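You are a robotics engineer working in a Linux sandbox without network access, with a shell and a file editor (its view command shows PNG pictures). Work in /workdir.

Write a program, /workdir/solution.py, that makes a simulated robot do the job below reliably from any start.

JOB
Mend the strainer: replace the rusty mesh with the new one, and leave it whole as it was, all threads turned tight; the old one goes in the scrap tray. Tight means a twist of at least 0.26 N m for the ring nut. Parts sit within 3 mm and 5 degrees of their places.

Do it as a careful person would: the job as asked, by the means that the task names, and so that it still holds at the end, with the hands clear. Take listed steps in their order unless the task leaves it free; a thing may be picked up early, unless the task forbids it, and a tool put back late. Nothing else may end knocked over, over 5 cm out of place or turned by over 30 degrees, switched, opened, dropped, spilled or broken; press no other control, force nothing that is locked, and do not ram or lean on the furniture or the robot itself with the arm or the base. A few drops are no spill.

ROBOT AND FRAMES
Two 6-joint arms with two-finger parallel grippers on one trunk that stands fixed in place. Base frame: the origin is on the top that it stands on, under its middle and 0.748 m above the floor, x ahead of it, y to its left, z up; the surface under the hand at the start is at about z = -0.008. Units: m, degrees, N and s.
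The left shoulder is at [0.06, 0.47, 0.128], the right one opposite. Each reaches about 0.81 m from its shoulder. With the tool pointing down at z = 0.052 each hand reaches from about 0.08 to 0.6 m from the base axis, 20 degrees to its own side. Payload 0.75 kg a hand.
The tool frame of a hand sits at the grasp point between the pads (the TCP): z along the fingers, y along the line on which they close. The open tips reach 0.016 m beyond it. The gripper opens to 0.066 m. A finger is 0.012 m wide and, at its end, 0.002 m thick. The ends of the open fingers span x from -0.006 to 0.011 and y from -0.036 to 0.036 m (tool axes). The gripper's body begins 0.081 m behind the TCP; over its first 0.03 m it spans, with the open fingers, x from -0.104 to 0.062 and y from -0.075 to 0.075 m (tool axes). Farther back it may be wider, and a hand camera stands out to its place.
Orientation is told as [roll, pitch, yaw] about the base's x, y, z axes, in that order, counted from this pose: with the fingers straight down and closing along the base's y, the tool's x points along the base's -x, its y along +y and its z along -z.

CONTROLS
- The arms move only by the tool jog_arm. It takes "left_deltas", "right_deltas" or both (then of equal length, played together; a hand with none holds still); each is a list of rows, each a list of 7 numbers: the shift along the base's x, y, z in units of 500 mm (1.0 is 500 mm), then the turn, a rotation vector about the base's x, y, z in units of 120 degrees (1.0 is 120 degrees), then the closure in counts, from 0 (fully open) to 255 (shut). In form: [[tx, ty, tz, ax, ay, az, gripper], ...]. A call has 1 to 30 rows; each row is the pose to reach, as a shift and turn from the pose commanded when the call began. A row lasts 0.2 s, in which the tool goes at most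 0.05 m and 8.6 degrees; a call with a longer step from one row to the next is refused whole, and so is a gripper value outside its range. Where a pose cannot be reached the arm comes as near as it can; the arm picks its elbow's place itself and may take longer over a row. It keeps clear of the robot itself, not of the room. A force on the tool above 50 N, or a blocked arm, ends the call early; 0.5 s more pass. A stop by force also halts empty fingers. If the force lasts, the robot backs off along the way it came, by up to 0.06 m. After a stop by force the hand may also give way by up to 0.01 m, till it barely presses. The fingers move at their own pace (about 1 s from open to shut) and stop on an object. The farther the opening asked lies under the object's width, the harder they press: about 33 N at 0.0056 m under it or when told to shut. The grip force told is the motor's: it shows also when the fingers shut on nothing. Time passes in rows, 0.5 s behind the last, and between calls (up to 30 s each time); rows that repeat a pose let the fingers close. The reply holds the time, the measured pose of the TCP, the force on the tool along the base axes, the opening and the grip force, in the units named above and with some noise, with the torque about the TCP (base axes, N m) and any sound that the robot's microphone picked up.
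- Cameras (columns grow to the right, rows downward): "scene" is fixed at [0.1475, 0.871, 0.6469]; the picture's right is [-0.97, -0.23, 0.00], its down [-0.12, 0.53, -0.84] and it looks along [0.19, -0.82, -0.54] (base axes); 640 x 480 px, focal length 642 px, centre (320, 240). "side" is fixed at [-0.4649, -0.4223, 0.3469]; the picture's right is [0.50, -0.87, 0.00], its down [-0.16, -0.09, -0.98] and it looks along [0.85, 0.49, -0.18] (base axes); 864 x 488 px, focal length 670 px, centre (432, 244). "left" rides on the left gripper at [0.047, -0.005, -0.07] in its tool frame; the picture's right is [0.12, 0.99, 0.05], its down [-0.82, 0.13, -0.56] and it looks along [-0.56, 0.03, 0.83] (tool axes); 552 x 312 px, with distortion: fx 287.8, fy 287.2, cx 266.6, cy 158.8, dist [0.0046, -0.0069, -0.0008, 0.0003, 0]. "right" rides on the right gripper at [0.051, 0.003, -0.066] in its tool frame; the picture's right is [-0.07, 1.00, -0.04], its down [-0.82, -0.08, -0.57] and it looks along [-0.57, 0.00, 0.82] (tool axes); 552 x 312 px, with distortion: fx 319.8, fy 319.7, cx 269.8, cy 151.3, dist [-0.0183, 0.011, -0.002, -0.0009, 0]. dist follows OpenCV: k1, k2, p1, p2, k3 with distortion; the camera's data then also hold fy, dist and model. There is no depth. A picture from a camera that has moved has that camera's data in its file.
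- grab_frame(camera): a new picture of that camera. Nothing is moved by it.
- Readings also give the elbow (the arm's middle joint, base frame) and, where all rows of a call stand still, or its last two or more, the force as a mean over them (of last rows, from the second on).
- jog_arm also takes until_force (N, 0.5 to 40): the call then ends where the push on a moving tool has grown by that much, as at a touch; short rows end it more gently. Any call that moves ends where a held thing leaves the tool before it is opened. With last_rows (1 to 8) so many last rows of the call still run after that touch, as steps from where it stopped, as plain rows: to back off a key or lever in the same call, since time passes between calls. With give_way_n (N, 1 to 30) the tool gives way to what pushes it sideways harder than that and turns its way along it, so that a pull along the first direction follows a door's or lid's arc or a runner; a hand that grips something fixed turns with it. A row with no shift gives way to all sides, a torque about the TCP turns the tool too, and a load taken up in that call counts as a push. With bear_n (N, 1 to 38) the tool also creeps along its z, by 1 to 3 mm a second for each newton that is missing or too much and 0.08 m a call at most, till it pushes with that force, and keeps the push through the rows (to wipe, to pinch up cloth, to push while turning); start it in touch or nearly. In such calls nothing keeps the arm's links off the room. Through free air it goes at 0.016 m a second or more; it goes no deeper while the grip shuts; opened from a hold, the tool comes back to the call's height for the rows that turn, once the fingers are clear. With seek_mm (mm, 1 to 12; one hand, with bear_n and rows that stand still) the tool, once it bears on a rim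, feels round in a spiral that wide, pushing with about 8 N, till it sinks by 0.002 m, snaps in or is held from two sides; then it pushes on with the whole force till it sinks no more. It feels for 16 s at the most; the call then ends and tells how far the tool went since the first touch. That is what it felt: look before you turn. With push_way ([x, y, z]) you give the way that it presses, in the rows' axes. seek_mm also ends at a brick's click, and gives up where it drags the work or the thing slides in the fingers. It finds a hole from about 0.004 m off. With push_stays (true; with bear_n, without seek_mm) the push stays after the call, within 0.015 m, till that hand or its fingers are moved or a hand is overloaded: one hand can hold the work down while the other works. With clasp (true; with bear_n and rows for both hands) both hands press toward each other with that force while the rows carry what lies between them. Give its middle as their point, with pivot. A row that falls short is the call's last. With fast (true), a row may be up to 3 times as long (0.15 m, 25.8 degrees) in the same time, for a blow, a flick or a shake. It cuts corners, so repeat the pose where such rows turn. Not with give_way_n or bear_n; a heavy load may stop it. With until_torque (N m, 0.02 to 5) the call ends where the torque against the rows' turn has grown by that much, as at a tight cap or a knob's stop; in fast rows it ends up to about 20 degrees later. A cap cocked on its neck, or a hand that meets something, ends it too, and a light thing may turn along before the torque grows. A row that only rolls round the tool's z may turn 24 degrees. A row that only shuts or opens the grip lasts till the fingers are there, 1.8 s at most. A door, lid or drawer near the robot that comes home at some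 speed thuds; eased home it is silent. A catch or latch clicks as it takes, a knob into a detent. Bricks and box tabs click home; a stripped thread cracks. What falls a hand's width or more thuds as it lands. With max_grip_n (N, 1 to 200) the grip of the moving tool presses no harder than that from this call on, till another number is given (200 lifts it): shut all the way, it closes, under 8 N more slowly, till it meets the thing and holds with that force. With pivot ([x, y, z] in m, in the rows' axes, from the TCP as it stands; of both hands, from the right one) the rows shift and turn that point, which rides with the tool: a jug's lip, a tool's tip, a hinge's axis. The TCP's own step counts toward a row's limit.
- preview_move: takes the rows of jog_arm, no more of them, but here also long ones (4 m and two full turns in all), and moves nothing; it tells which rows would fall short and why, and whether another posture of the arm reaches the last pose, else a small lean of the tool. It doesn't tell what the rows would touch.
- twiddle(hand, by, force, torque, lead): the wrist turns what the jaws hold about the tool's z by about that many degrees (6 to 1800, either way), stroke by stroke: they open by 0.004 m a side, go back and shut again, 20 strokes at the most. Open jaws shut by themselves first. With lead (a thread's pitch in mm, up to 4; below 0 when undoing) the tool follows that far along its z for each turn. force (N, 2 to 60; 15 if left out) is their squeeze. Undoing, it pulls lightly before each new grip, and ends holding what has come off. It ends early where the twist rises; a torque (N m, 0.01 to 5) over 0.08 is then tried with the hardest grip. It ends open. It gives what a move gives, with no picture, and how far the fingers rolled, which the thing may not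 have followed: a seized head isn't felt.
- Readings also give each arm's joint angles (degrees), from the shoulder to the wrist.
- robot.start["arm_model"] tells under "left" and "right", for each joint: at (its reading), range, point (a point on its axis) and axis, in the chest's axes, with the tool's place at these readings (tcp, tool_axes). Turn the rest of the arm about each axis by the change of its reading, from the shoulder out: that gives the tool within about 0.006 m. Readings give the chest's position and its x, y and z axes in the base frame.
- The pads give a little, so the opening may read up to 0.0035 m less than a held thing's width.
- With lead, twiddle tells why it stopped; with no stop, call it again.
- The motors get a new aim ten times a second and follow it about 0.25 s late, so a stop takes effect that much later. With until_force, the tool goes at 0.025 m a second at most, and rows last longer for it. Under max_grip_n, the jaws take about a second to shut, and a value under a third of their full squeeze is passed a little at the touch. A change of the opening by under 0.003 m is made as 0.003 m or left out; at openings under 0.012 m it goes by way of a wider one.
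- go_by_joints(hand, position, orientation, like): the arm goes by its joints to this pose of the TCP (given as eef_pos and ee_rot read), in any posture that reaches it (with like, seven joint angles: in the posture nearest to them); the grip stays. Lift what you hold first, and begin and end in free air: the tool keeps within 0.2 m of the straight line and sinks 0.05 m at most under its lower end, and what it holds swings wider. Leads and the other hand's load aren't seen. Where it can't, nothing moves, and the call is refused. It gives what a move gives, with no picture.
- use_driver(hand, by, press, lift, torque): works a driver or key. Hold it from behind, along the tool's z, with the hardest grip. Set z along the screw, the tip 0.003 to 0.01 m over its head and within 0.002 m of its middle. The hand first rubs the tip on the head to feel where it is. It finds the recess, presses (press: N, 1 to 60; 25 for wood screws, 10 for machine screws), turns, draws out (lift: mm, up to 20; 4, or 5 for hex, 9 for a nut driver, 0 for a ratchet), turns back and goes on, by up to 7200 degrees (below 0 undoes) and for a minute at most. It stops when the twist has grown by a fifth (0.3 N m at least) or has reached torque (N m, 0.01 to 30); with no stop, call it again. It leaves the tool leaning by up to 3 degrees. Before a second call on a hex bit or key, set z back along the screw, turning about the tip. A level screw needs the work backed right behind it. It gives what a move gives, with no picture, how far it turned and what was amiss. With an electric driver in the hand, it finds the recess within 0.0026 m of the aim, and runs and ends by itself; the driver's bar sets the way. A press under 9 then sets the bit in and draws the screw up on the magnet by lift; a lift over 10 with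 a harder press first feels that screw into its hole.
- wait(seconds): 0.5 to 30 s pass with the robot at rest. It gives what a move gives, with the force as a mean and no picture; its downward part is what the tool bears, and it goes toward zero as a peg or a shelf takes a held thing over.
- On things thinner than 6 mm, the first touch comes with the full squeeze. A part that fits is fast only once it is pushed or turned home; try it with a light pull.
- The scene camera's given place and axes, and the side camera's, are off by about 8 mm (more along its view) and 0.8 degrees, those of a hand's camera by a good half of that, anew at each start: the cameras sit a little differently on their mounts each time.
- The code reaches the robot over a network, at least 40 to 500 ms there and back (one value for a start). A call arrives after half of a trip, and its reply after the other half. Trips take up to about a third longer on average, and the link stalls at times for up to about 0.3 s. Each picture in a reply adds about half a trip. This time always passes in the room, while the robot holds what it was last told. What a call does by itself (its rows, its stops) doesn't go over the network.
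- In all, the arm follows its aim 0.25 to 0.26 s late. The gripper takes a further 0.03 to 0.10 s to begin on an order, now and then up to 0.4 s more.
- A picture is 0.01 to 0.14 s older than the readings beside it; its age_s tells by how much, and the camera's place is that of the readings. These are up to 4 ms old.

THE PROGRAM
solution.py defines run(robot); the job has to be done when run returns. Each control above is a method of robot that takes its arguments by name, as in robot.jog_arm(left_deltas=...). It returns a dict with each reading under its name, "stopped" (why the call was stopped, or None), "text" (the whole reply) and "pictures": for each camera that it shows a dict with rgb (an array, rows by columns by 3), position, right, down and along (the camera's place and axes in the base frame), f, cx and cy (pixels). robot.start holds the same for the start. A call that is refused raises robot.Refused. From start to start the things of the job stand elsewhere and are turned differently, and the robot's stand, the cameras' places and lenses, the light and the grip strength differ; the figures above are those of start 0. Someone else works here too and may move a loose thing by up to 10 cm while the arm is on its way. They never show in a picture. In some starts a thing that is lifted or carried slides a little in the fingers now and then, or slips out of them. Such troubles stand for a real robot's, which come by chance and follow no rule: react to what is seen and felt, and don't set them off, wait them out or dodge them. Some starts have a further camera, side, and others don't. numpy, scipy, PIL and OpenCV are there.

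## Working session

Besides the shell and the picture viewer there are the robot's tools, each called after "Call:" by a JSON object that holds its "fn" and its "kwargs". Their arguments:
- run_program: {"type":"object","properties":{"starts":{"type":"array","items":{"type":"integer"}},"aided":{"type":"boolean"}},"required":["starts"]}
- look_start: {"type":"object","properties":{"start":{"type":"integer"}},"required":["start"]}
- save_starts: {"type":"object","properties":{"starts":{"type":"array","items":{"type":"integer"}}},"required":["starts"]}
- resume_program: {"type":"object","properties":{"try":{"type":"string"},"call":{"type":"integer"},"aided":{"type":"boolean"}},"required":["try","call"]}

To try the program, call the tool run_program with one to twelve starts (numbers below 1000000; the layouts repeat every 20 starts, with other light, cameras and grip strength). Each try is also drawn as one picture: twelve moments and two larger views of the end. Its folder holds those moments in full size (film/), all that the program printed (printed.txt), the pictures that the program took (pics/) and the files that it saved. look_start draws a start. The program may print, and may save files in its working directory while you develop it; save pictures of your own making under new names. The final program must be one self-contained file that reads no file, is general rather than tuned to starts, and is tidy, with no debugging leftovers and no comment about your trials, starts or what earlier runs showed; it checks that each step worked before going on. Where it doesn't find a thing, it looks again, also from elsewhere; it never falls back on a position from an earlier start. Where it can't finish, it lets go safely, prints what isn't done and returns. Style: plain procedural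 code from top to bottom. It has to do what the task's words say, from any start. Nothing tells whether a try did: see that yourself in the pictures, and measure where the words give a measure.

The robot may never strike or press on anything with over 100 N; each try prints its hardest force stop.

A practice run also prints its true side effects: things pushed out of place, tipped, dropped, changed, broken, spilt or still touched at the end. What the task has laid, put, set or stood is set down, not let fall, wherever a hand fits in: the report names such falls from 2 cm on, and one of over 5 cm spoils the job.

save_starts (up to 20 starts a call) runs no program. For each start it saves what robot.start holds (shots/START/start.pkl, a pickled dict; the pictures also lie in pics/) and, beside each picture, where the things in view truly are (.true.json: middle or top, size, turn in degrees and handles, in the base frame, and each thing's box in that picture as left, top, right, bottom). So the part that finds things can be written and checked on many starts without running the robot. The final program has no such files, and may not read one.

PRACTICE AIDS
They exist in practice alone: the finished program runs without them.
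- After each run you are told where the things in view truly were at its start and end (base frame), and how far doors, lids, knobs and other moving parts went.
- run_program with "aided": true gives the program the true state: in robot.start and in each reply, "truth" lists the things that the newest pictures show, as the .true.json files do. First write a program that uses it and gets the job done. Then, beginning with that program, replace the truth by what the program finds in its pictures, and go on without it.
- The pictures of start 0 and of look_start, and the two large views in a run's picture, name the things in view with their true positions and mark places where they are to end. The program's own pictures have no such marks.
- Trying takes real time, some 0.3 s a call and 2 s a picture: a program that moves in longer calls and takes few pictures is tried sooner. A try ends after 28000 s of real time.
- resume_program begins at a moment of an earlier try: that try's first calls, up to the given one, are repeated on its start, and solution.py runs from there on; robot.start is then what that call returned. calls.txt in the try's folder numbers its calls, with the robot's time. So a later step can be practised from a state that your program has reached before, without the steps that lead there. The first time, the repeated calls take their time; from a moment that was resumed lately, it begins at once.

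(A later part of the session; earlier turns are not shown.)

```bash
cd /workdir; cat v3/a_motion.py v3/b_vision.py
```

```text
import itertools
import types

import cv2
import numpy as np
from scipy.optimize import least_squares
from scipy.spatial.transform import Rotation

# Lengths are in millimetres and angles in degrees throughout.
HANDS = ("left", "right")
OTHER, SIDE = {"left": "right", "right": "left"}, {"left": 1, "right": -1}
JOINTS = [0, 1, 3, 4, 5, 6]
DOWN = np.diag([-1.0, 1.0, -1.0])
UP = np.array([0.0, 0.0, 1.0])
WRIST_REACH = 597.0
WIDE = 66.0

# A joint's aim leads its reading by its sag, and by its friction in the way that it runs.
SAG = np.array([0, -1.2, -0.46, 0, 0, 0])
FRICTION = np.array([0.12, 1.05, 0.32, 0.05, 0.13, 0.12])
STIFFNESS = np.array([750, 4600, 4000, 180, 650, 180])  # N mm for each degree of lead

S = types.SimpleNamespace()


class Trouble(Exception):
    """A step went wrong."""


# ---------------------------------------------------------------- geometry

def turn(vector):
    return Rotation.from_rotvec(vector, degrees=True).as_matrix()


def turn_of(matrix):
    return Rotation.from_matrix(matrix).as_rotvec(degrees=True)


def about_z(angle):
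    return turn([0, 0, angle])


def norm(vector):
    return float(np.linalg.norm(vector))


def wrap(angle, period=360):
    return (angle + period / 2) % period - period / 2


def bearing(vector):
    return float(np.degrees(np.arctan2(vector[1], vector[0])))


def spots_round(middle, circles, first=0.0):
    """Places on level circles (radius, count), each from this bearing on."""
    return [middle + radius * about_z(first + 360 * index / count)[:, 0] for radius, count in circles for index in range(count)]


def turn_onto(a, b):
    """The shortest turn that takes one direction to another."""
    axis = np.cross(a, b)
    return turn(axis * np.degrees(np.arctan2(norm(axis), a @ b)) / max(norm(axis), 1e-9))


def posture(yaw, tilt=0.0):
    """Tool axes: fingers down, tilted forward toward the yaw, with the camera behind them."""
    return about_z(yaw) @ turn([0, -tilt, 0]) @ DOWN


def yaw_of(R):
    return bearing(R[:, 1]) - 90


# ---------------------------------------------------------------- arm model

def arm_model(start, hand):
    data = start["arm_model"][hand]
    chest = np.array(start["chest position"])
    axes = np.array(data["axis"])[JOINTS]
    return types.SimpleNamespace(
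        at=np.array(data["at"])[JOINTS],
        points=(np.array(data["point"])[JOINTS] + chest) * 1000,
        axes=axes / np.linalg.norm(axes, axis=1)[:, None],
        tcp=(np.array(data["tcp"]) + chest) * 1000,
        tool=Rotation.from_matrix(np.array(data["tool_axes"]).T).as_matrix())


def forward(hand, angles):
    """Tool place, tool axes and Jacobian (per radian) at these joint angles."""
    arm = S.arm[hand]
    R, t, axes, points = np.eye(3), np.zeros(3), [], []
    for axis, point, step in zip(arm.axes, arm.points, turn(arm.axes * (angles - arm.at)[:, None])):
        axes.append(R @ axis)
        points.append(R @ point + t)
        t, R = t + R @ (point - step @ point), R @ step
    p = R @ arm.tcp + t
    return p, R @ arm.tool, np.hstack([np.cross(axes, p - np.array(points)), axes]).T


def inverse(hand, p, R, angles):
    angles = np.array(angles, float)
    weight = np.array([1, 1, 1, 1000, 1000, 1000.0])
    for _ in range(40):
        p0, R0, J = forward(hand, angles)
        error = np.r_[p - p0, np.radians(turn_of(R @ R0.T))] * weight
        if np.abs(error).max() < 0.005:
            break
        J = J * weight[:, None]
        step = np.degrees(np.linalg.solve(J.T @ J + np.eye(6), J.T @ error))
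        angles += step * min(1, 15 / max(np.abs(step).max(), 1e-9))
    return angles


def shoulder(hand):
    return S.arm[hand].points[1]


def outward(hand, p):
    return bearing(p - shoulder(hand))


def stretch(hand, p, R=DOWN):
    """Distance from the shoulder to the wrist with the tool at this pose."""
    arm = S.arm[hand]
    length = (arm.tcp - arm.points[4]) @ arm.tool[:, 2]
    return norm(p - length * R[:, 2] - shoulder(hand))


# ---------------------------------------------------------------- readings

def read_pose(hand):
    angles = S.reply[hand + "_ee_rot"]
    return np.array(S.reply[hand + "_eef_pos"]) * 1000, Rotation.from_euler("xyz", angles, degrees=True).as_matrix() @ DOWN


def read_joints(hand):
    return inverse(hand, *read_pose(hand), np.array(S.reply[hand + "_joint angles"])[JOINTS])


def place(hand):
    return read_pose(hand)[0]


def opening(hand):
    return S.reply[hand + "_width"] * 1000


def support(hand):
    """Upward force on the tool."""
    return S.reply[hand + "_contact_force"][2]


def twist(hand):
    """Torque about the tool's axis, anticlockwise seen from above."""
    return -read_pose(hand)[1][:, 2] @ S.reply[hand + "_ft_torque"]


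def wrist(hand):
    """How far the wrist is rolled from its middle, anticlockwise seen from above."""
    angles = read_joints(hand)
    return angles[5] * np.sign(forward(hand, angles)[2][5, 5])


def lean(hand, p):
    """How the hand truly leans from its reading; that swings with the arm."""
    swing = about_z(outward(hand, p))
    return swing @ S.lean[hand] @ swing.T


def as_true(hand, p, R):
    return lean(hand, p) @ R @ about_z(S.skew[hand])


def as_read(hand, p, R):
    return lean(hand, p).T @ R @ about_z(-S.skew[hand])


def tool_axes(hand):
    return as_true(hand, *read_pose(hand))


# ---------------------------------------------------------------- moving

def fell_short():
    return "out of reach" in S.reply["text"]


def lead(hand):
    angles = read_joints(hand)
    return inverse(hand, *S.aim[hand], angles) - angles


def play(hand, poses):
    """Aim the hand at these poses, one row each, and note how much of each joint's friction is taken up."""
    angles, extra = read_joints(hand), lead(hand)
    for first in range(0, len(poses), 30):
        p0, R0 = S.aim[hand]
        part = poses[first:first + 30]
        rows = [[*((p - p0) / 500).tolist(), *(turn_of(R @ R0.T) / 120).tolist(), S.closure[hand]] for p, R in part]
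        S.reply = S.robot.jog_arm(**{hand + "_deltas": rows})
        S.aim[hand] = part[-1]
        if S.reply["stopped"]:
            S.aim[hand] = forward(hand, read_joints(hand) + 0.3 * SAG)[:2]
            raise Trouble("the %s arm was stopped: %s" % (hand, S.reply["stopped"]))
        if fell_short():
            S.aim[hand] = forward(hand, read_joints(hand) + SAG + S.strain[hand])[:2]
            return
    run = read_joints(hand) - angles
    strained = np.clip(S.strain[hand] + lead(hand) - extra, -FRICTION, FRICTION)
    S.strain[hand] = np.where(np.abs(run) > np.maximum(0.07, FRICTION / 4), np.sign(run) * FRICTION, strained)


def glide(hand, p, R, step=30.0):
    """Go straight to a pose (R: true axes), giving each joint the lead that it needs."""
    p = np.array(p, float)
    R = as_read(hand, p, R)
    if stretch(hand, p, R) > WRIST_REACH:
        raise Trouble("a pose is out of reach")
    p0, R0 = read_pose(hand)
    swing = turn_of(R @ R0.T)
    count = int(max(1, np.ceil(norm(p - p0) / step), np.ceil(norm(swing) / 6)))
    mark = angles = read_joints(hand)
    strain, aims = S.strain[hand], []
    for part in np.arange(1, count + 1) / count:
        before, angles = angles, inverse(hand, p0 + part * (p - p0), turn(part * swing) @ R0, angles)
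        runs = np.abs(angles - mark) > 0.12
        strain, mark = np.where(runs, np.sign(angles - mark) * FRICTION, strain), np.where(runs, angles, mark)
        aims += [angles + SAG + strain] if aims else [before + SAG + strain, angles + SAG + strain]
    poses = [S.aim[hand]]
    for aim in aims:
        (pa, Ra), (pb, Rb, _) = poses[-1], forward(hand, aim)
        swing = turn_of(Rb @ Ra.T)
        count = int(max(1, np.ceil(norm(pb - pa) / 48), np.ceil(norm(swing) / 8.3)))
        poses += [(pa + part * (pb - pa), turn(part * swing) @ Ra) for part in np.arange(1, count + 1) / count]
    play(hand, poses[1:] + poses[-1:])
    S.strain[hand] = strain
    S.aim[hand] = forward(hand, read_joints(hand) + 0.88 * lead(hand) + 0.12 * (SAG + strain))[:2]


def tip(hand):
    """The point that has to be placed, in the tool's axes."""
    return S.held[hand].origin if S.held[hand] else np.zeros(3)


def miss(hand, p, R):
    return place(hand) - p + (tool_axes(hand) - R) @ tip(hand)


def creep(hand, p, R):
    """One short step toward a pose; rather than reverse the sticky shoulder, the tool pitches a little."""
    angles = read_joints(hand)
    run = inverse(hand, p, as_read(hand, p, R), angles) - angles
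    _, axes, J = forward(hand, angles)
    pitch = np.linalg.pinv(J) @ np.r_[np.cross(axes @ tip(hand), J[3:, 1]), J[3:, 1]]
    if abs(run[1]) < 0.6 * abs(pitch[1]) and np.sign(run[1]) * S.strain[hand][1] < FRICTION[1] / 2:
        run -= pitch * run[1] / pitch[1]
    uptake = np.where(np.abs(run) > 0.05, np.sign(run) * FRICTION - S.strain[hand], 0)
    play(hand, [forward(hand, angles + lead(hand) + run + uptake)[:2]] * 2)


def settle(hand, p, R, across=0.7, height=1.5):
    """Move until the reading is at the pose."""
    for _ in range(7):
        off, askew = miss(hand, p, R), norm(turn_of(tool_axes(hand) @ R.T))
        if norm(off[:2]) < across and abs(off[2]) < height and askew < 1:
            return
        if norm(off) > 8 or askew > 2.5 or abs(support(hand)) > 6:
            glide(hand, p, R, 10)
        else:
            creep(hand, p, R)


def nudge(hand, rise=0.0, rows=2):
    """Raise or lower the aim, whatever the tool meets."""
    p, R = S.aim[hand]
    play(hand, [(p + rise * UP, R)] * rows)


def feel(hand, p, R, force, step=2.0):
    """Creep straight down to a place; tells whether this force held the tool up before it."""
    for _ in range(int((place(hand)[2] - p[2]) / step + force + 8)):
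        height = place(hand)[2]
        if support(hand) > 5:
            nudge(hand, -max(1.5, (force - support(hand)) / 4))
        else:
            creep(hand, np.r_[p[:2], height - step], R)
        if place(hand)[2] < p[2]:
            return False
        if support(hand) > force + 8 * max(0, height - place(hand)[2] - 0.6):
            return True
    return support(hand) > 5


def ease(hand):
    """Stop pushing or pulling."""
    for _ in range(5):
        if abs(support(hand) - 1) > 3.5:
            nudge(hand, (support(hand) - 1) / 2.5)


def grip(hand, width):
    """Set the opening and read it; that reading, not a stop for a lost hold, tells what the fingers have met."""
    S.closure[hand] = int(round(255 * (1 - width / WIDE)))
    try:
        nudge(hand)
    except Trouble as trouble:
        if "left the tool" not in str(trouble):
            raise
        rest(hand)
    return opening(hand)


def rest(hand):
    """Aim the joints at where they are, so that the tool neither pushes nor creeps on."""
    play(hand, [forward(hand, read_joints(hand) + SAG)[:2]])
    S.strain[hand] = np.zeros(6)


def roll(hand, angle, step=20.0, rise=0.0, press=0.0):
    """Turn the wrist alone, anticlockwise seen from above; first press straight down so many newtons harder."""
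    angles = read_joints(hand)
    J = forward(hand, angles)[2]
    start = angles + lead(hand) - press * J[2] / STIFFNESS
    change = np.degrees(np.linalg.pinv(J)[:, 2] * rise)
    change[5] += angle * np.sign(J[5, 5])
    parts = np.linspace(0, 1, 1 + int(max(1, np.ceil(abs(angle) / step))))
    play(hand, [forward(hand, start + part * change)[:2] for part in parts])

# ---------------------------------------------------------------- cameras

def camera_axes(picture):
    return Rotation.from_matrix(np.array([picture["right"], picture["down"], picture["along"]]).T).as_matrix()


def project(picture, points):
    """Pixels of points given in the camera's axes."""
    depth = np.maximum(points[..., 2], 1e-3)
    x, y = points[..., 0] / depth, points[..., 1] / depth
    k1, k2, p1, p2, k3 = picture.get("dist", np.zeros(5))
    r2 = np.minimum(x * x + y * y, 2.5)
    scale = 1 + k1 * r2 + k2 * r2 ** 2 + k3 * r2 ** 3
    x, y = (x * scale + 2 * p1 * x * y + p2 * (r2 + 2 * x * x), y * scale + p1 * (r2 + 2 * y * y) + 2 * p2 * x * y)
    return np.stack([picture["f"] * x + picture["cx"] - 0.5, picture.get("fy", picture["f"]) * y + picture["cy"] - 0.5], -1)


def profiles(image, pixels, normals, reach):
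    """Slope of the image along a short line through each pixel."""
    offsets = np.arange(-reach - 1, reach + 1.01, 0.5)
    spots = (pixels[:, None] + offsets[None, :, None] * normals[:, None]).astype(np.float32)
    values = cv2.remap(image, spots[..., 0], spots[..., 1], cv2.INTER_LINEAR, borderMode=cv2.BORDER_REPLICATE)
    return offsets[2:-2], (values[:, 4:] - values[:, :-4]) / 2


def peaks(offsets, slopes):
    index, rows = np.clip(slopes.argmax(1), 1, len(offsets) - 2), np.arange(len(slopes))
    a, b, c = slopes[rows, index - 1], slopes[rows, index], slopes[rows, index + 1]
    fine = np.clip(0.5 * (a - c) / np.minimum(a - 2 * b + c, -1e-6), -1, 1)
    return offsets[index] + 0.5 * fine, np.where((b >= a) & (b >= c), b, 0)


# Three edges of a finger in the tool's axes, and the part of each that the camera sees.
FINGER_EDGES = np.array([[[-17.96, 4.61, -30], [-0.83, -0.12, 17]],
                         [[-2, 0.01, 15.14], [8, 0.15, 15.44]],
                         [[7.93, 0.94, 17], [17.42, 21.69, -30]]])
FINGER_SPANS = [np.linspace(0, 0.93, 20), np.linspace(0.25, 0.75, 6), np.linspace(0.05, 0.8, 20)]
FINGER_OUTLINE = np.array([[-27, 7, -55], [-2, -0.3, 16.5], [8.6, -0.3, 16.5], [8.6, 1.5, 16.5],
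                           [21, 29, -46], [21, 90, -46], [-27, 90, -55]])


def calibrate(hand, picture):
    """Find how the hand's camera truly sits from the dark fingers in its picture."""
    p, R = read_pose(hand)
    spot, axes = R.T @ (np.array(picture["position"]) * 1000 - p), R.T @ camera_axes(picture)
    S.told_mount[hand] = spot, axes
    points, tangents = [], []
    for side in (-1, 1):
        for edge, span in zip(FINGER_EDGES, FINGER_SPANS):
            a, b = (edge + [0, opening(hand) / 2, 0]) * [1, side, 1]
            points.append(a + span[:, None] * (b - a))
            tangents.append(np.tile(side * (b - a) / norm(b - a), (len(span), 1)))
    points, tangents = np.vstack(points), np.vstack(tangents)
    image = np.log(cv2.GaussianBlur(picture["rgb"].astype(np.float32).mean(2), (0, 0), 0.7) + 40)

    def seen(shift, swing):
        pixels, onward = [project(picture, (where - spot - shift) @ (turn(swing) @ axes)) for where in (points, points + 0.1 * tangents)]
        along = onward - pixels
        return pixels, along[..., ::-1] * [1, -1] / np.linalg.norm(along, axis=-1, keepdims=True)

    shifts = np.mgrid[-18:19:1.5, -18:19:1.5, -27:28:3].reshape(3, -1).T @ axes.T
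    pixels, normals = seen(shifts[:, None], np.zeros(3))
    outside, inside = lookup(image, pixels + 5 * normals), lookup(image, pixels - 5 * normals)
    contrast = (np.clip(outside - inside, 0, 0.5) * (inside > 0)).mean(1)
    x, spread = np.r_[shifts[contrast.argmax()], 0, 0, 0], np.array([4, 4, 4, 0.3, 0.3, 0.3])
    for reach in (12, 8, 4, 3, 2, 2):
        pixels, normals = seen(x[:3], x[3:])
        offset, strength = peaks(*profiles(image, pixels, normals, reach))
        good = (strength > 0.08) & (pixels > 4).all(1) & (pixels < np.array(image.shape[::-1]) - 5).all(1)
        found, scale = pixels + offset[:, None] * normals, max(0.5, reach / 5)
        x = least_squares(lambda y: np.r_[((seen(y[:3], y[3:])[0] - found) * normals).sum(1)[good] / scale, y / spread], x, loss="soft_l1").x
    S.mount[hand] = spot + x[:3], turn(x[3:]) @ axes


def tints_of(picture):
    """Red over green, green over blue and lightness, as logarithms."""
    red, green, blue = np.moveaxis(np.log(cv2.GaussianBlur(picture["rgb"].astype(np.float32), (0, 0), 1.5) + 8), 2, 0)
    return np.array([red - green, green - blue, np.minimum(np.minimum(red, green), blue)])


def white_of(picture):
    """The tint of the lightest grey in a picture that is not overexposed, which is the white table."""
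    tints = tints_of(picture)
    tints = tints[:, (cv2.dilate(picture["rgb"].max(2), np.ones((5, 5))) < 250) & (np.abs(tints[:2]).max(0) < 0.18)]
    return np.median(tints[:, tints[2] >= np.percentile(tints[2], 97)], axis=1)[:, None, None]


COLOURS = {
    "red": lambda warm, yellow, light: (warm > 0.2) & (yellow < 0.4 * warm + 0.04),
    "rust": lambda warm, yellow, light: (warm > 0.03) & (warm + yellow > 0.15),
    "blue": lambda warm, yellow, light: yellow < -0.1,
    "white": lambda warm, yellow, light: (np.hypot(warm, yellow) < 0.13) & (light > -1.1),
    "dark": lambda warm, yellow, light: light < -0.55,
    "yellow": lambda warm, yellow, light: (yellow > 0.11) & (np.abs(warm - 0.04) < 0.12 + 0.1 * yellow),
    "board": lambda warm, yellow, light: np.hypot(warm + 0.22, yellow - 0.1) < 0.155,
}


def coloured(view, colour):
    return view.colours[colour] & ~view.hidden


def edge_maps(image):
    """How much of an edge each pixel is, for eight directions of the edge's normal."""
    gx, gy = [cv2.Sobel(image, cv2.CV_32F, *order, scale=1 / 8) for order in ((1, 0), (0, 1))]
    slopes = np.array([np.linalg.norm(gx * np.cos(a) + gy * np.sin(a), axis=2) for a in np.arange(8) * np.pi / 8], np.float32)
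    merit = slopes / (slopes + 8)
    return np.array([cv2.GaussianBlur(layer, (0, 0), 1.0) for layer in merit - np.roll(merit, 4, axis=0)])


def lookup(image, pixels, along=None):
    """Values at these pixels, 0 outside the picture; edge maps also need the way that each edge runs."""
    height, width = image.shape[-2:]
    u, v = np.round(pixels[..., 0]).astype(int), np.round(pixels[..., 1]).astype(int)
    index = np.clip(v, 0, height - 1), np.clip(u, 0, width - 1)
    if along is not None:
        index = np.round(np.arctan2(along[:, 0], -along[:, 1]) * 8 / np.pi).astype(int) % 8, *index
    return image[index] * ((u >= 0) & (u < width) & (v >= 0) & (v < height))


def make_view(hand, picture, width):
    """A hand camera's picture with the camera's place and axes, and where the fingers hide the scene."""
    told_spot, told_axes = S.told_mount[hand]
    spot, axes = S.mount[hand]
    R = camera_axes(picture) @ told_axes.T
    p = np.array(picture["position"]) * 1000 - R @ told_spot
    tool = as_true(hand, p, R)
    fingers = np.zeros(picture["rgb"].shape[:2], np.uint8)
    plain = {key: value for key, value in picture.items() if key != "dist"}
    for side in (-1, 1):
        corners = (FINGER_OUTLINE + [0, width / 2, 0]) * [1, side, 1]
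        cv2.fillPoly(fingers, [np.round(project(plain, (corners - spot) @ axes)).astype(np.int32)], 1)
    hidden = cv2.dilate(fingers, np.ones((7, 7)), borderType=cv2.BORDER_CONSTANT, borderValue=1) > 0
    image = np.log(cv2.GaussianBlur(picture["rgb"].astype(np.float32), (0, 0), 0.8) + 50) * 150
    tints = tints_of(picture) - S.white[hand]
    return types.SimpleNamespace(
        hand=hand, picture=picture, tcp=p, tool=tool, eye=p + tool @ spot, axes=tool @ axes, hidden=hidden,
        image=image, edges=edge_maps(image), colours={name: test(*tints) for name, test in COLOURS.items()})


def look(hand):
    return make_view(hand, S.robot.grab_frame(camera=hand)["pictures"][hand], opening(hand))


def pixels_of(view, points):
    return project(view.picture, (np.asarray(points, float) - view.eye) @ view.axes)


def rays_of(view, pixels):
    picture = view.picture
    matrix = np.array([[picture["f"], 0, picture["cx"]], [0, picture.get("fy", picture["f"]), picture["cy"]], [0, 0, 1.0]])
    flat = cv2.undistortPoints(np.asarray(pixels, float).reshape(-1, 1, 2) + 0.5, matrix,
                               np.array(picture.get("dist", np.zeros(5)), float)).reshape(-1, 2)
    return np.c_[flat, np.ones(len(flat))] @ view.axes.T


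def spots_at(view, pixels, height):
    """Where the rays through these pixels meet a level plane."""
    rays = rays_of(view, pixels)
    return view.eye + rays * ((height - view.eye[2]) / np.minimum(rays[:, 2], -1e-3))[:, None]


# ---------------------------------------------------------------- edge models

def rim(radius, z, count=48):
    angles = np.arange(count) * 2 * np.pi / count
    return (np.c_[radius * np.cos(angles), radius * np.sin(angles), np.full(count, z)],
            np.c_[-np.sin(angles), np.cos(angles), np.zeros(count)])


def segment(a, b, count):
    a, b = np.array(a, float), np.array(b, float)
    return np.linspace(a, b, count + 2)[1:-1], np.tile((b - a) / norm(b - a), (count, 1))


def flanks(radius, z0, z1, eye, count=8):
    """The two outline edges of an upright cylinder."""
    distance = norm(eye[:2])
    if distance < radius * 1.02:
        return []
    angles = np.arctan2(eye[1], eye[0]) + np.array([-1, 1]) * np.arccos(radius / distance)
    return [segment([x, y, z0], [x, y, z1], count) for x, y in zip(radius * np.cos(angles), radius * np.sin(angles))]


def covered(points, eye, solids, margin=0.15):
    """Which points lie behind one of these upright cylinders (radius, bottom, top)."""
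    result, way = np.zeros(len(points), bool), eye - points
    way[:, 2] += 1e-9
    for radius, z0, z1 in solids:
        a, b = (z0 + margin - points[:, 2]) / way[:, 2], (z1 - margin - points[:, 2]) / way[:, 2]
        low, high = np.maximum(np.minimum(a, b), 0), np.minimum(np.maximum(a, b), 1)
        nearest = np.clip(-(points[:, :2] * way[:, :2]).sum(1) / (way[:, :2] ** 2).sum(1), low, high)
        result |= (low < high) & (np.linalg.norm(points[:, :2] + nearest[:, None] * way[:, :2], axis=1) < radius - margin)
    return result


def join(curves):
    return np.vstack([points for points, _ in curves]), np.vstack([tangents for _, tangents in curves])


def head_edges(eye):
    """Foot plate, body and pipe ends of the head; its x runs along the pipes."""
    curves = [rim(26.8, 5.3, 40), *flanks(26.8, 5.3, 40, eye, 4)]
    for side in (-1, 1):
        curves += [segment([-45.5, side * 40, 5.3], [45.5, side * 40, 5.3], 20),
                   segment([side * 54.6, -31, 5.3], [side * 54.6, 31, 5.3], 16)]
    corner, tangents = rim(9.1, 5.3, 16)
    slanted = (np.abs(corner[:, :2]) > 0.1).all(1)
    curves.append((corner[slanted] + np.sign(corner[slanted]) * [45.5, 30.9, 0], tangents[slanted]))
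    centre, lay, stand = np.array([0, 0, 24.7]), [1, 2, 0], [2, 0, 1]
    pipe_eye = (eye - centre)[lay]
    corners = np.radians(60 * np.arange(7))
    corners = np.c_[17 * np.cos(corners), 17 * np.sin(corners), np.zeros(7)]
    pipes = []
    for side in (-1, 1):
        pipes += [*flanks(12.75, side * 28, side * 40.6, pipe_eye, 4), *flanks(10.4, side * 52, side * 66, pipe_eye, 4),
                  rim(10.1, side * 66, 24)]
        for a, b in zip(corners, corners[1:]):
            pipes += [segment(a + side * 40.6 * UP, a + side * 52 * UP, 3),
                      *[segment(a + side * x * UP, b + side * x * UP, 4) for x in (40.6, 52)]]
    points, tangents = join(curves + [(p[:, stand] + centre, t[:, stand]) for p, t in pipes])
    solids = [(12.75, -40.6, 40.6), (10.1, -66, 66), (14.7, 40.6, 52), (14.7, -52, -40.6)]
    keep = ~covered((points - centre)[:, lay], pipe_eye, solids, 0.05) & ~covered(points, eye, [(26.8, 5.3, 45)])
    return points[keep], tangents[keep]


def edges_of(stack, eye):
    """Visible edges of parts stacked on one axis, given as {name: height of its foot}."""
    curves, solids = [], []
    for name, foot in stack.items():
        shape = SHAPES[name]
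        if name == "head":
            curves.append(head_edges(eye))
        curves += [rim(radius, foot + z, count) for radius, z, count in shape["rims"]]
        for radius, z0, z1, count in shape["flanks"]:
            curves += flanks(radius, foot + z0, foot + z1, eye, count)
        solids += [(radius, foot + z0, foot + z1) for radius, z0, z1 in shape["solids"]]
    points, tangents = join(curves)
    keep = ~covered(points, eye, solids)
    keep[0] |= not keep.any()
    return points[keep], tangents[keep]


def outline(view, stack, origin, axes):
    """A placed stack's edge points, their pixels and the way that each edge runs in the picture."""
    points, tangents = edges_of(stack, (view.eye - origin) @ axes)
    points = points @ axes.T + origin
    pixels = pixels_of(view, points)
    along = pixels_of(view, points + 0.05 * tangents @ axes.T) - pixels
    return points, pixels, along / (np.linalg.norm(along, axis=1)[:, None] + 1e-12)


def sides_of(view, pixels, origin, axes):
    """Weights that average an outline's points over each of its four sides."""
    a, b = pixels_of(view, [origin, origin + axes[:, 2]])
    offsets = pixels - (pixels.min(0) + pixels.max(0)) / 2
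    angles = np.degrees(np.arctan2(offsets[:, 1], offsets[:, 0])) - bearing(b - a)
    member = (np.round(angles / 90) % 4)[:, None] == np.arange(4)
    return member / np.maximum(member.sum(0), 1)


def judge(view, stack, origin, axes):
    """A placed stack with scores for how well the picture bears it out, in all and on its weakest side."""
    _, pixels, along = outline(view, stack, origin, axes)
    seen = lookup(~view.hidden, pixels)
    merit = lookup(view.edges, pixels, along) * seen
    return types.SimpleNamespace(origin=origin, axes=axes, seen=seen.mean(), score=merit.sum() / max(seen.sum(), 0.3 * len(seen)),
                                 weakest=(merit @ sides_of(view, pixels, origin, axes)).min())


def best(fits):
    return max(fits, key=lambda fit: fit.score, default=None)


def clearest(fits):
    return max(fits, key=lambda fit: fit.score + fit.weakest + fit.seen / 5, default=None)


def track(view, stack, origin, axes, spread, pivot=0.0):
    """Fit a stack's edges to the picture, from a guess with this spread (shift and turn, in the stack's axes)."""
    spread, centre = np.array(spread, float), pivot * UP

    def pose(x):
        R = axes @ turn(x[3:])
        return origin + axes @ (centre + x[:3]) - R @ centre, R

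    def measure(x, reach):
        p, R = pose(x)
        points, pixels, along = outline(view, stack, p, R)
        keep = lookup(~view.hidden, pixels)
        keep[0] |= not keep.any()
        points, pixels, along = (points[keep] - p) @ R, pixels[keep], along[keep]
        normals = along[:, ::-1] * [1, -1]
        lines = [profiles(view.image, pixels + side * along, normals, reach) for side in (-1.2, 0, 1.2)]
        moved = [pixels_of(view, points @ R.T + p) for p, R in map(pose, x + np.eye(6) / 100)]
        return lines[0][0], np.linalg.norm(sum(slopes for _, slopes in lines) / 3, axis=2), ((moved - pixels) * normals).sum(2).T * 100

    offsets, slopes, J = measure(np.zeros(6), 45)
    merit = slopes / (slopes + 12)
    merit -= cv2.blur(merit, (25, 1))
    random, trials, rows = np.random.default_rng(0), np.zeros((1, 6)), np.arange(len(J))
    for count, blur, scale in ((6000, 5, 1), (3000, 3.6, 0.4), (2000, 2.4, 0.16), (1500, 1.6, 0.064)):
        soft = cv2.GaussianBlur(merit, (0, 1), sigmaX=blur, sigmaY=0.01)
        trials = trials[random.integers(len(trials), size=count)] + random.normal(size=(count, 6)) * spread * scale
        index = np.clip(np.round((trials @ J.T - offsets[0]) * 2).astype(int), 0, len(offsets) - 1)
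        score = soft[rows, index].mean(1) - 0.001 * ((trials / spread) ** 2).sum(1)
        trials = trials[np.argsort(-score)[:count // 100]]
    x = trials[0]
    for reach in (3, 2.5, 2, 1.5):
        offsets, slopes, J = measure(x, reach)
        offset, strength = peaks(offsets, slopes)
        step, scale = np.zeros(6), reach / 4
        for _ in range(4):
            miss = J @ step - offset
            weight = (strength > 4) * strength / (strength + 8) / (scale ** 2 + miss ** 2) / 2
            step -= np.linalg.solve(J.T @ (J * weight[:, None]) + np.diag(spread ** -2), J.T @ (weight * miss) + (x + step) / spread ** 2)
        x = x + step
    return judge(view, stack, *pose(x))


def scan(view, stack, origin, axes, reach, plane=np.eye(3)[:, :2]):
    """Score the places of a stack on a plane round a guess; gives (score, origin, axes) for each tile of it."""
    edges, results = view.edges * ~view.hidden, []
    tile = float(np.clip(norm(origin - view.eye) / 6, 20, 45))
    count = int(np.ceil(reach / tile - 0.5))
    for shift in tile * (np.argwhere(np.ones((2 * count + 1,) * 2)) - count):
        p = origin + plane @ shift
        distance = (p - view.eye) @ view.axes[:, 2]
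        if norm(shift) > reach + tile / 2 or not 40 < distance < 520 or norm((p - view.eye) @ view.axes[:, :2] * [1, 1.5]) > 1.5 * distance:
            continue
        points, pixels, along = outline(view, stack, p, axes)
        side = int(np.clip(tile * view.picture["f"] / distance / 1.5, 4, 40))
        steps = (np.argwhere(np.ones((side, side))) + 0.5) / side - 0.5
        J = np.array([pixels_of(view, points + way * tile / 2) - pixels_of(view, points - way * tile / 2) for way in plane.T])
        sides = lookup(edges, pixels + np.tensordot(steps, J, 1), along) @ sides_of(view, pixels, p, axes)
        score = sides.mean(1) + sides.min(1)
        results.append((float(score.max()), p + tile * plane @ steps[score.argmax()], axes))
    return results
```

```bash
cd /workdir; cat v3/c_shapes.py v3/d_room.py
```

```text
# Each part as rims (radius, height, points), flanks (radius, from, to, points) and opaque cylinders, from its foot up.
SHAPES = {
    "head": dict(rims=[], flanks=[], solids=[(22.5, 40, 56)]),
    "neck": dict(rims=[(20.1, 56.2, 48), (22.9, 56.4, 48), (26.8, 41.2, 40)], flanks=[], solids=[]),
    "post": dict(rims=[(6.7, 60.4, 24)], flanks=[], solids=[(8.2, 46, 58.5)]),
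    "mesh": dict(rims=[(12.5, 54.5, 36), (8.6, 54, 28), (12.5, 0.4, 36), (8.6, 1, 28)], flanks=[(12.5, 0, 55, 12)], solids=[(12.4, 1, 54)]),
    "mesh end": dict(rims=[(12.5, 0.6, 36), (8.6, 1, 28), (12.5, 5, 36)], flanks=[(12.5, 0, 40, 14)], solids=[(12.4, 1, 54)]),
    "plug": dict(rims=[(14.5, 9, 48), (13.6, 11, 32), (6.5, 22, 24)], flanks=[], solids=[(14.5, 8, 9), (6.5, 9, 22)]),
    "bare plug": dict(rims=[(14.4, 10.2, 36), (14.4, 11.8, 36), (6.8, 0.2, 20), (6.8, 21.8, 20)], flanks=[(7.4, 0, 9, 4), (7.4, 13, 22, 4)],
                      solids=[(14.4, 10.2, 11.8), (6.8, 0.2, 21.8)]),
    "bowl": dict(rims=[(9.1, 83.7, 36), (5.1, 94.2, 20), (3.7, 95.7, 20)], flanks=[(5.2, 85, 94, 5)],
                 solids=[(9.1, 79.6, 83.7), (5, 83.7, 94.2), (17, 10, 76)]),
    "ring": dict(rims=[(28.4, 19.2, 72), (20.6, 19.2, 48), (28.4, 0.3, 48)], flanks=[], solids=[(28.4, 0.3, 19.2)]),
    "knob": dict(rims=[(24.1, 12.1, 48), (21.6, 16.2, 48), (24.1, -0.5, 48)], flanks=[(24.1, 0, 12, 4)],
                 solids=[(24.1, -0.5, 12.1), (21.6, 12.1, 16.2)]),
}
SEATS = {"head": 0, "neck": 0, "post": 0, "mesh": 46, "plug": 93, "bowl": 50, "ring": 46.8, "knob": 134}

# What shows on the head as it is built up.
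BARE, MESHED, PLUGGED, WHOLE = range(4)
STAGES = [("neck", "post"), ("neck", "mesh"), ("neck", "mesh", "plug"), ("ring", "bowl", "knob")]


def set_stage(stage):
    S.stage, S.stack = stage, {name: SEATS[name] for name in ("head", *STAGES[stage])}


def part(shape, stage, colour, patch, radius, height, hold, width, gape, draw, gates, push, stack=None, carried=None, share=0.38):
    """stage: what it makes of the head; patch: circles (radius, height) on a share of which its colour shows; hold: height of the grip;
    width, gape: openings that hold it and pass it; draw: lift that frees it from the head;
    gates: tight places on its way down (height over its seat before and behind, sideways play);
    push: force that takes it home; stack, carried: what belongs to it when it stands and when it hangs."""
    stack, carried = stack or {shape: 0}, carried or {shape: 0}
    return types.SimpleNamespace(**locals())


PARTS = {
    "bowl": part("bowl", WHOLE, "red", [(17, 100)], 29, 100, 43, 38, WIDE, 83, [(60, 48, 2.5), (18, 4, 1.5)], 14,
                 {"bowl": 0, "ring": 0, "knob": 84}, {"bowl": 0, "ring": -3, "knob": 84}),
    "plug": part("plug", PLUGGED, "blue", [(9, 7), (9, 13)], 15, 23, 33, 13.6, 40, 30, [(14, 7.5, 1)], 24),
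    "old mesh": part("mesh", MESHED, "rust", [(8, 16), (8, 33)], 13, 55, 40, 23.4, 48, 30, [(19, 6, 1)], 8),
    "new mesh": part("mesh", MESHED, "white", [(8, 25), (10.6, 54)], 13, 55, 40, 23.4, 48, 30, [(19, 6, 1)], 8),
}

# Parts that have fallen over: how far their axis is from upright, and their stack and patch then.
LYING = {
    "mesh": types.SimpleNamespace(slant=90, stack={"mesh": 0}, patch=[(8, 16), (8, 39)], share=0.7),
    "plug": types.SimpleNamespace(slant=54, stack={"bare plug": 0}, patch=[(5, 2), (12.5, 11), (12, 11), (5, 20)], share=0.9),
}


# ---------------------------------------------------------------- getting about

# The hand as boxes in the tool's axes: x from and to, half width beyond the half opening or in all, height over the TCP.
FINGER_BOXES = [(-12, 14, 12, -16), (-22, 20, 28, 5), (-30, 24, 38, 35)]
BODY_BOXES = [(25, 66, 25, 58), (-35, 35, 75, 81), (-104, 62, 40, 81), (-50, 50, 50, 150)]

# The robot's mast, which leans back, and its foot as upright cylinders (place, radius, top).
MAST = [(np.array([x, 0.0, 0.0]), 25, 1000) for x in (0, -30, -60)]
MAST_FOOT = (np.zeros(3), 52, 100)


def floor(hand):
    return S.head[hand][2] if hand in S.head else 0.0


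def obstacles(hand, but=()):
    """What is known to stand about, as upright cylinders (place, radius, top)."""
    found = [MAST_FOOT]
    found += [(p, PARTS[name].radius, p[2] + PARTS[name].height) for name, p in S.loose.items() if name not in but]
    if S.tray is not None and "tray" not in but:
        found.append((S.tray, 70, S.tray[2] + 18))
    if S.head and "head" not in but:
        seer = hand if hand in S.head else next(iter(S.head))
        head, pipe = S.head[seer], about_z(S.heading[seer])[:, 0]
        top = max(foot + z for name, foot in S.stack.items() for _, _, z in SHAPES[name]["solids"])
        found += [(head, 29, head[2] + top), *[(head + side * 48 * pipe, 20, head[2] + 42) for side in (-1, 1)]]
    return found


def clearance(p, R, gape, others):
    """The least gap between the hand and these obstacles."""
    boxes = [(x0, x1, half + gape / 2, z) for x0, x1, half, z in FINGER_BOXES] + BODY_BOXES
    points = np.vstack([np.mgrid[x0:x1:9j, -half:half:9j, -z:-z:1j].reshape(3, -1).T for x0, x1, half, z in boxes]) @ R.T + p
    return min(np.maximum(np.linalg.norm((points - spot)[:, :2], axis=1) - radius, points[:, 2] - top).min()
               for spot, radius, top in others + MAST)


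def stance(hand, p, gape, tilt=0.0, but=()):
    """The tool axes that leave the hand most room at this place."""
    others = obstacles(hand, but)

    def merit(offset):
        yaw = outward(hand, p) + offset
        short = max(0, stretch(hand, p + 35 * UP, posture(yaw, tilt)) - WRIST_REACH + 10)
        return min(clearance(p, posture(yaw, tilt), gape, others), 25) - 5 * short - abs(offset) / 30

    return posture(outward(hand, p) + max(range(-105, 106, 15), key=merit), tilt)


def tilt_for(hand, p):
    """The least tilt at which the hand reaches this place."""
    for tilt in range(0, 46, 2):
        if stretch(hand, p, as_read(hand, p, posture(outward(hand, p), tilt))) < WRIST_REACH - 12:
            return tilt
    raise Trouble("the %s hand does not reach that far" % hand)


def drawn_in(hand, p, R):
    """This place, or the nearest one toward the shoulder that the hand reaches."""
    way = about_z(outward(hand, p))[:, 0]
    while stretch(hand, p, as_read(hand, p, R)) > WRIST_REACH - 5:
        p = p - 3 * way
    return p


def held_pose(hand):
    p, R = place(hand), tool_axes(hand)
    return p + R @ S.held[hand].origin, R @ S.held[hand].axes


def hull(stack, origin, axes):
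    """Points round the ends of a placed stack's solids."""
    rims = [rim(radius, foot + z, 16)[0] for name, foot in stack.items() for radius, *ends in SHAPES[name]["solids"] for z in ends]
    return np.vstack(rims) @ axes.T + origin


def safe_height(hand, a, b):
    """The height at which the hand and its load, even if that slides, pass over all that stands between two places."""
    hang, held = 16.0, S.held[hand]
    if held:
        hang = max(hang, place(hand)[2] - hull(held.stack, *held_pose(hand))[:, 2].min() + 0.2 * PARTS[held.name].height)
    height, way = floor(hand) + PARTS["new mesh"].height + hang, (b - a)[:2]
    for spot, radius, top in obstacles(hand):
        gap = norm((spot - a)[:2] - way * np.clip((spot - a)[:2] @ way / max(way @ way, 1e-6), 0, 1)) - radius
        if gap < 135:
            height = max(height, top + hang if gap < 70 else top - 55)
    return height + 16


def travel(hand, p, R):
    """Go to a pose over the top of everything."""
    p0, R0 = place(hand), tool_axes(hand)
    swing = wrap(yaw_of(R) - outward(hand, p)) - wrap(yaw_of(R0) - outward(hand, p0)) + outward(hand, p) - outward(hand, p0)
    if norm((p - p0)[:2]) > 15 or abs(swing) > 20:
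        height = safe_height(hand, p0, p)
        a, b = [drawn_in(hand, np.r_[q[:2], max(height, q[2])], Q) for q, Q in ((p0, R0), (p, R))]
        if a[2] > p0[2] + 4:
            glide(hand, a, R0, 15)
        if abs(swing) > 150:
            between = posture(yaw_of(R0) + swing / 2)
            glide(hand, drawn_in(hand, (a + b) / 2, between), between)
        glide(hand, b, R)
        if norm(b - p) < 1:
            return
    glide(hand, p, R, 15)


def withdraw(hand):
    """Move the hand out of the other's way."""
    p = shoulder(hand) * [1, 0.7, 0] + [150, 0, 240]
    travel(hand, p, posture(outward(hand, p)))


def take_turn(hand):
    """Give this hand the work place to itself."""
    for other in S.at_work - {hand}:
        withdraw(other)
    S.at_work = {hand}
```

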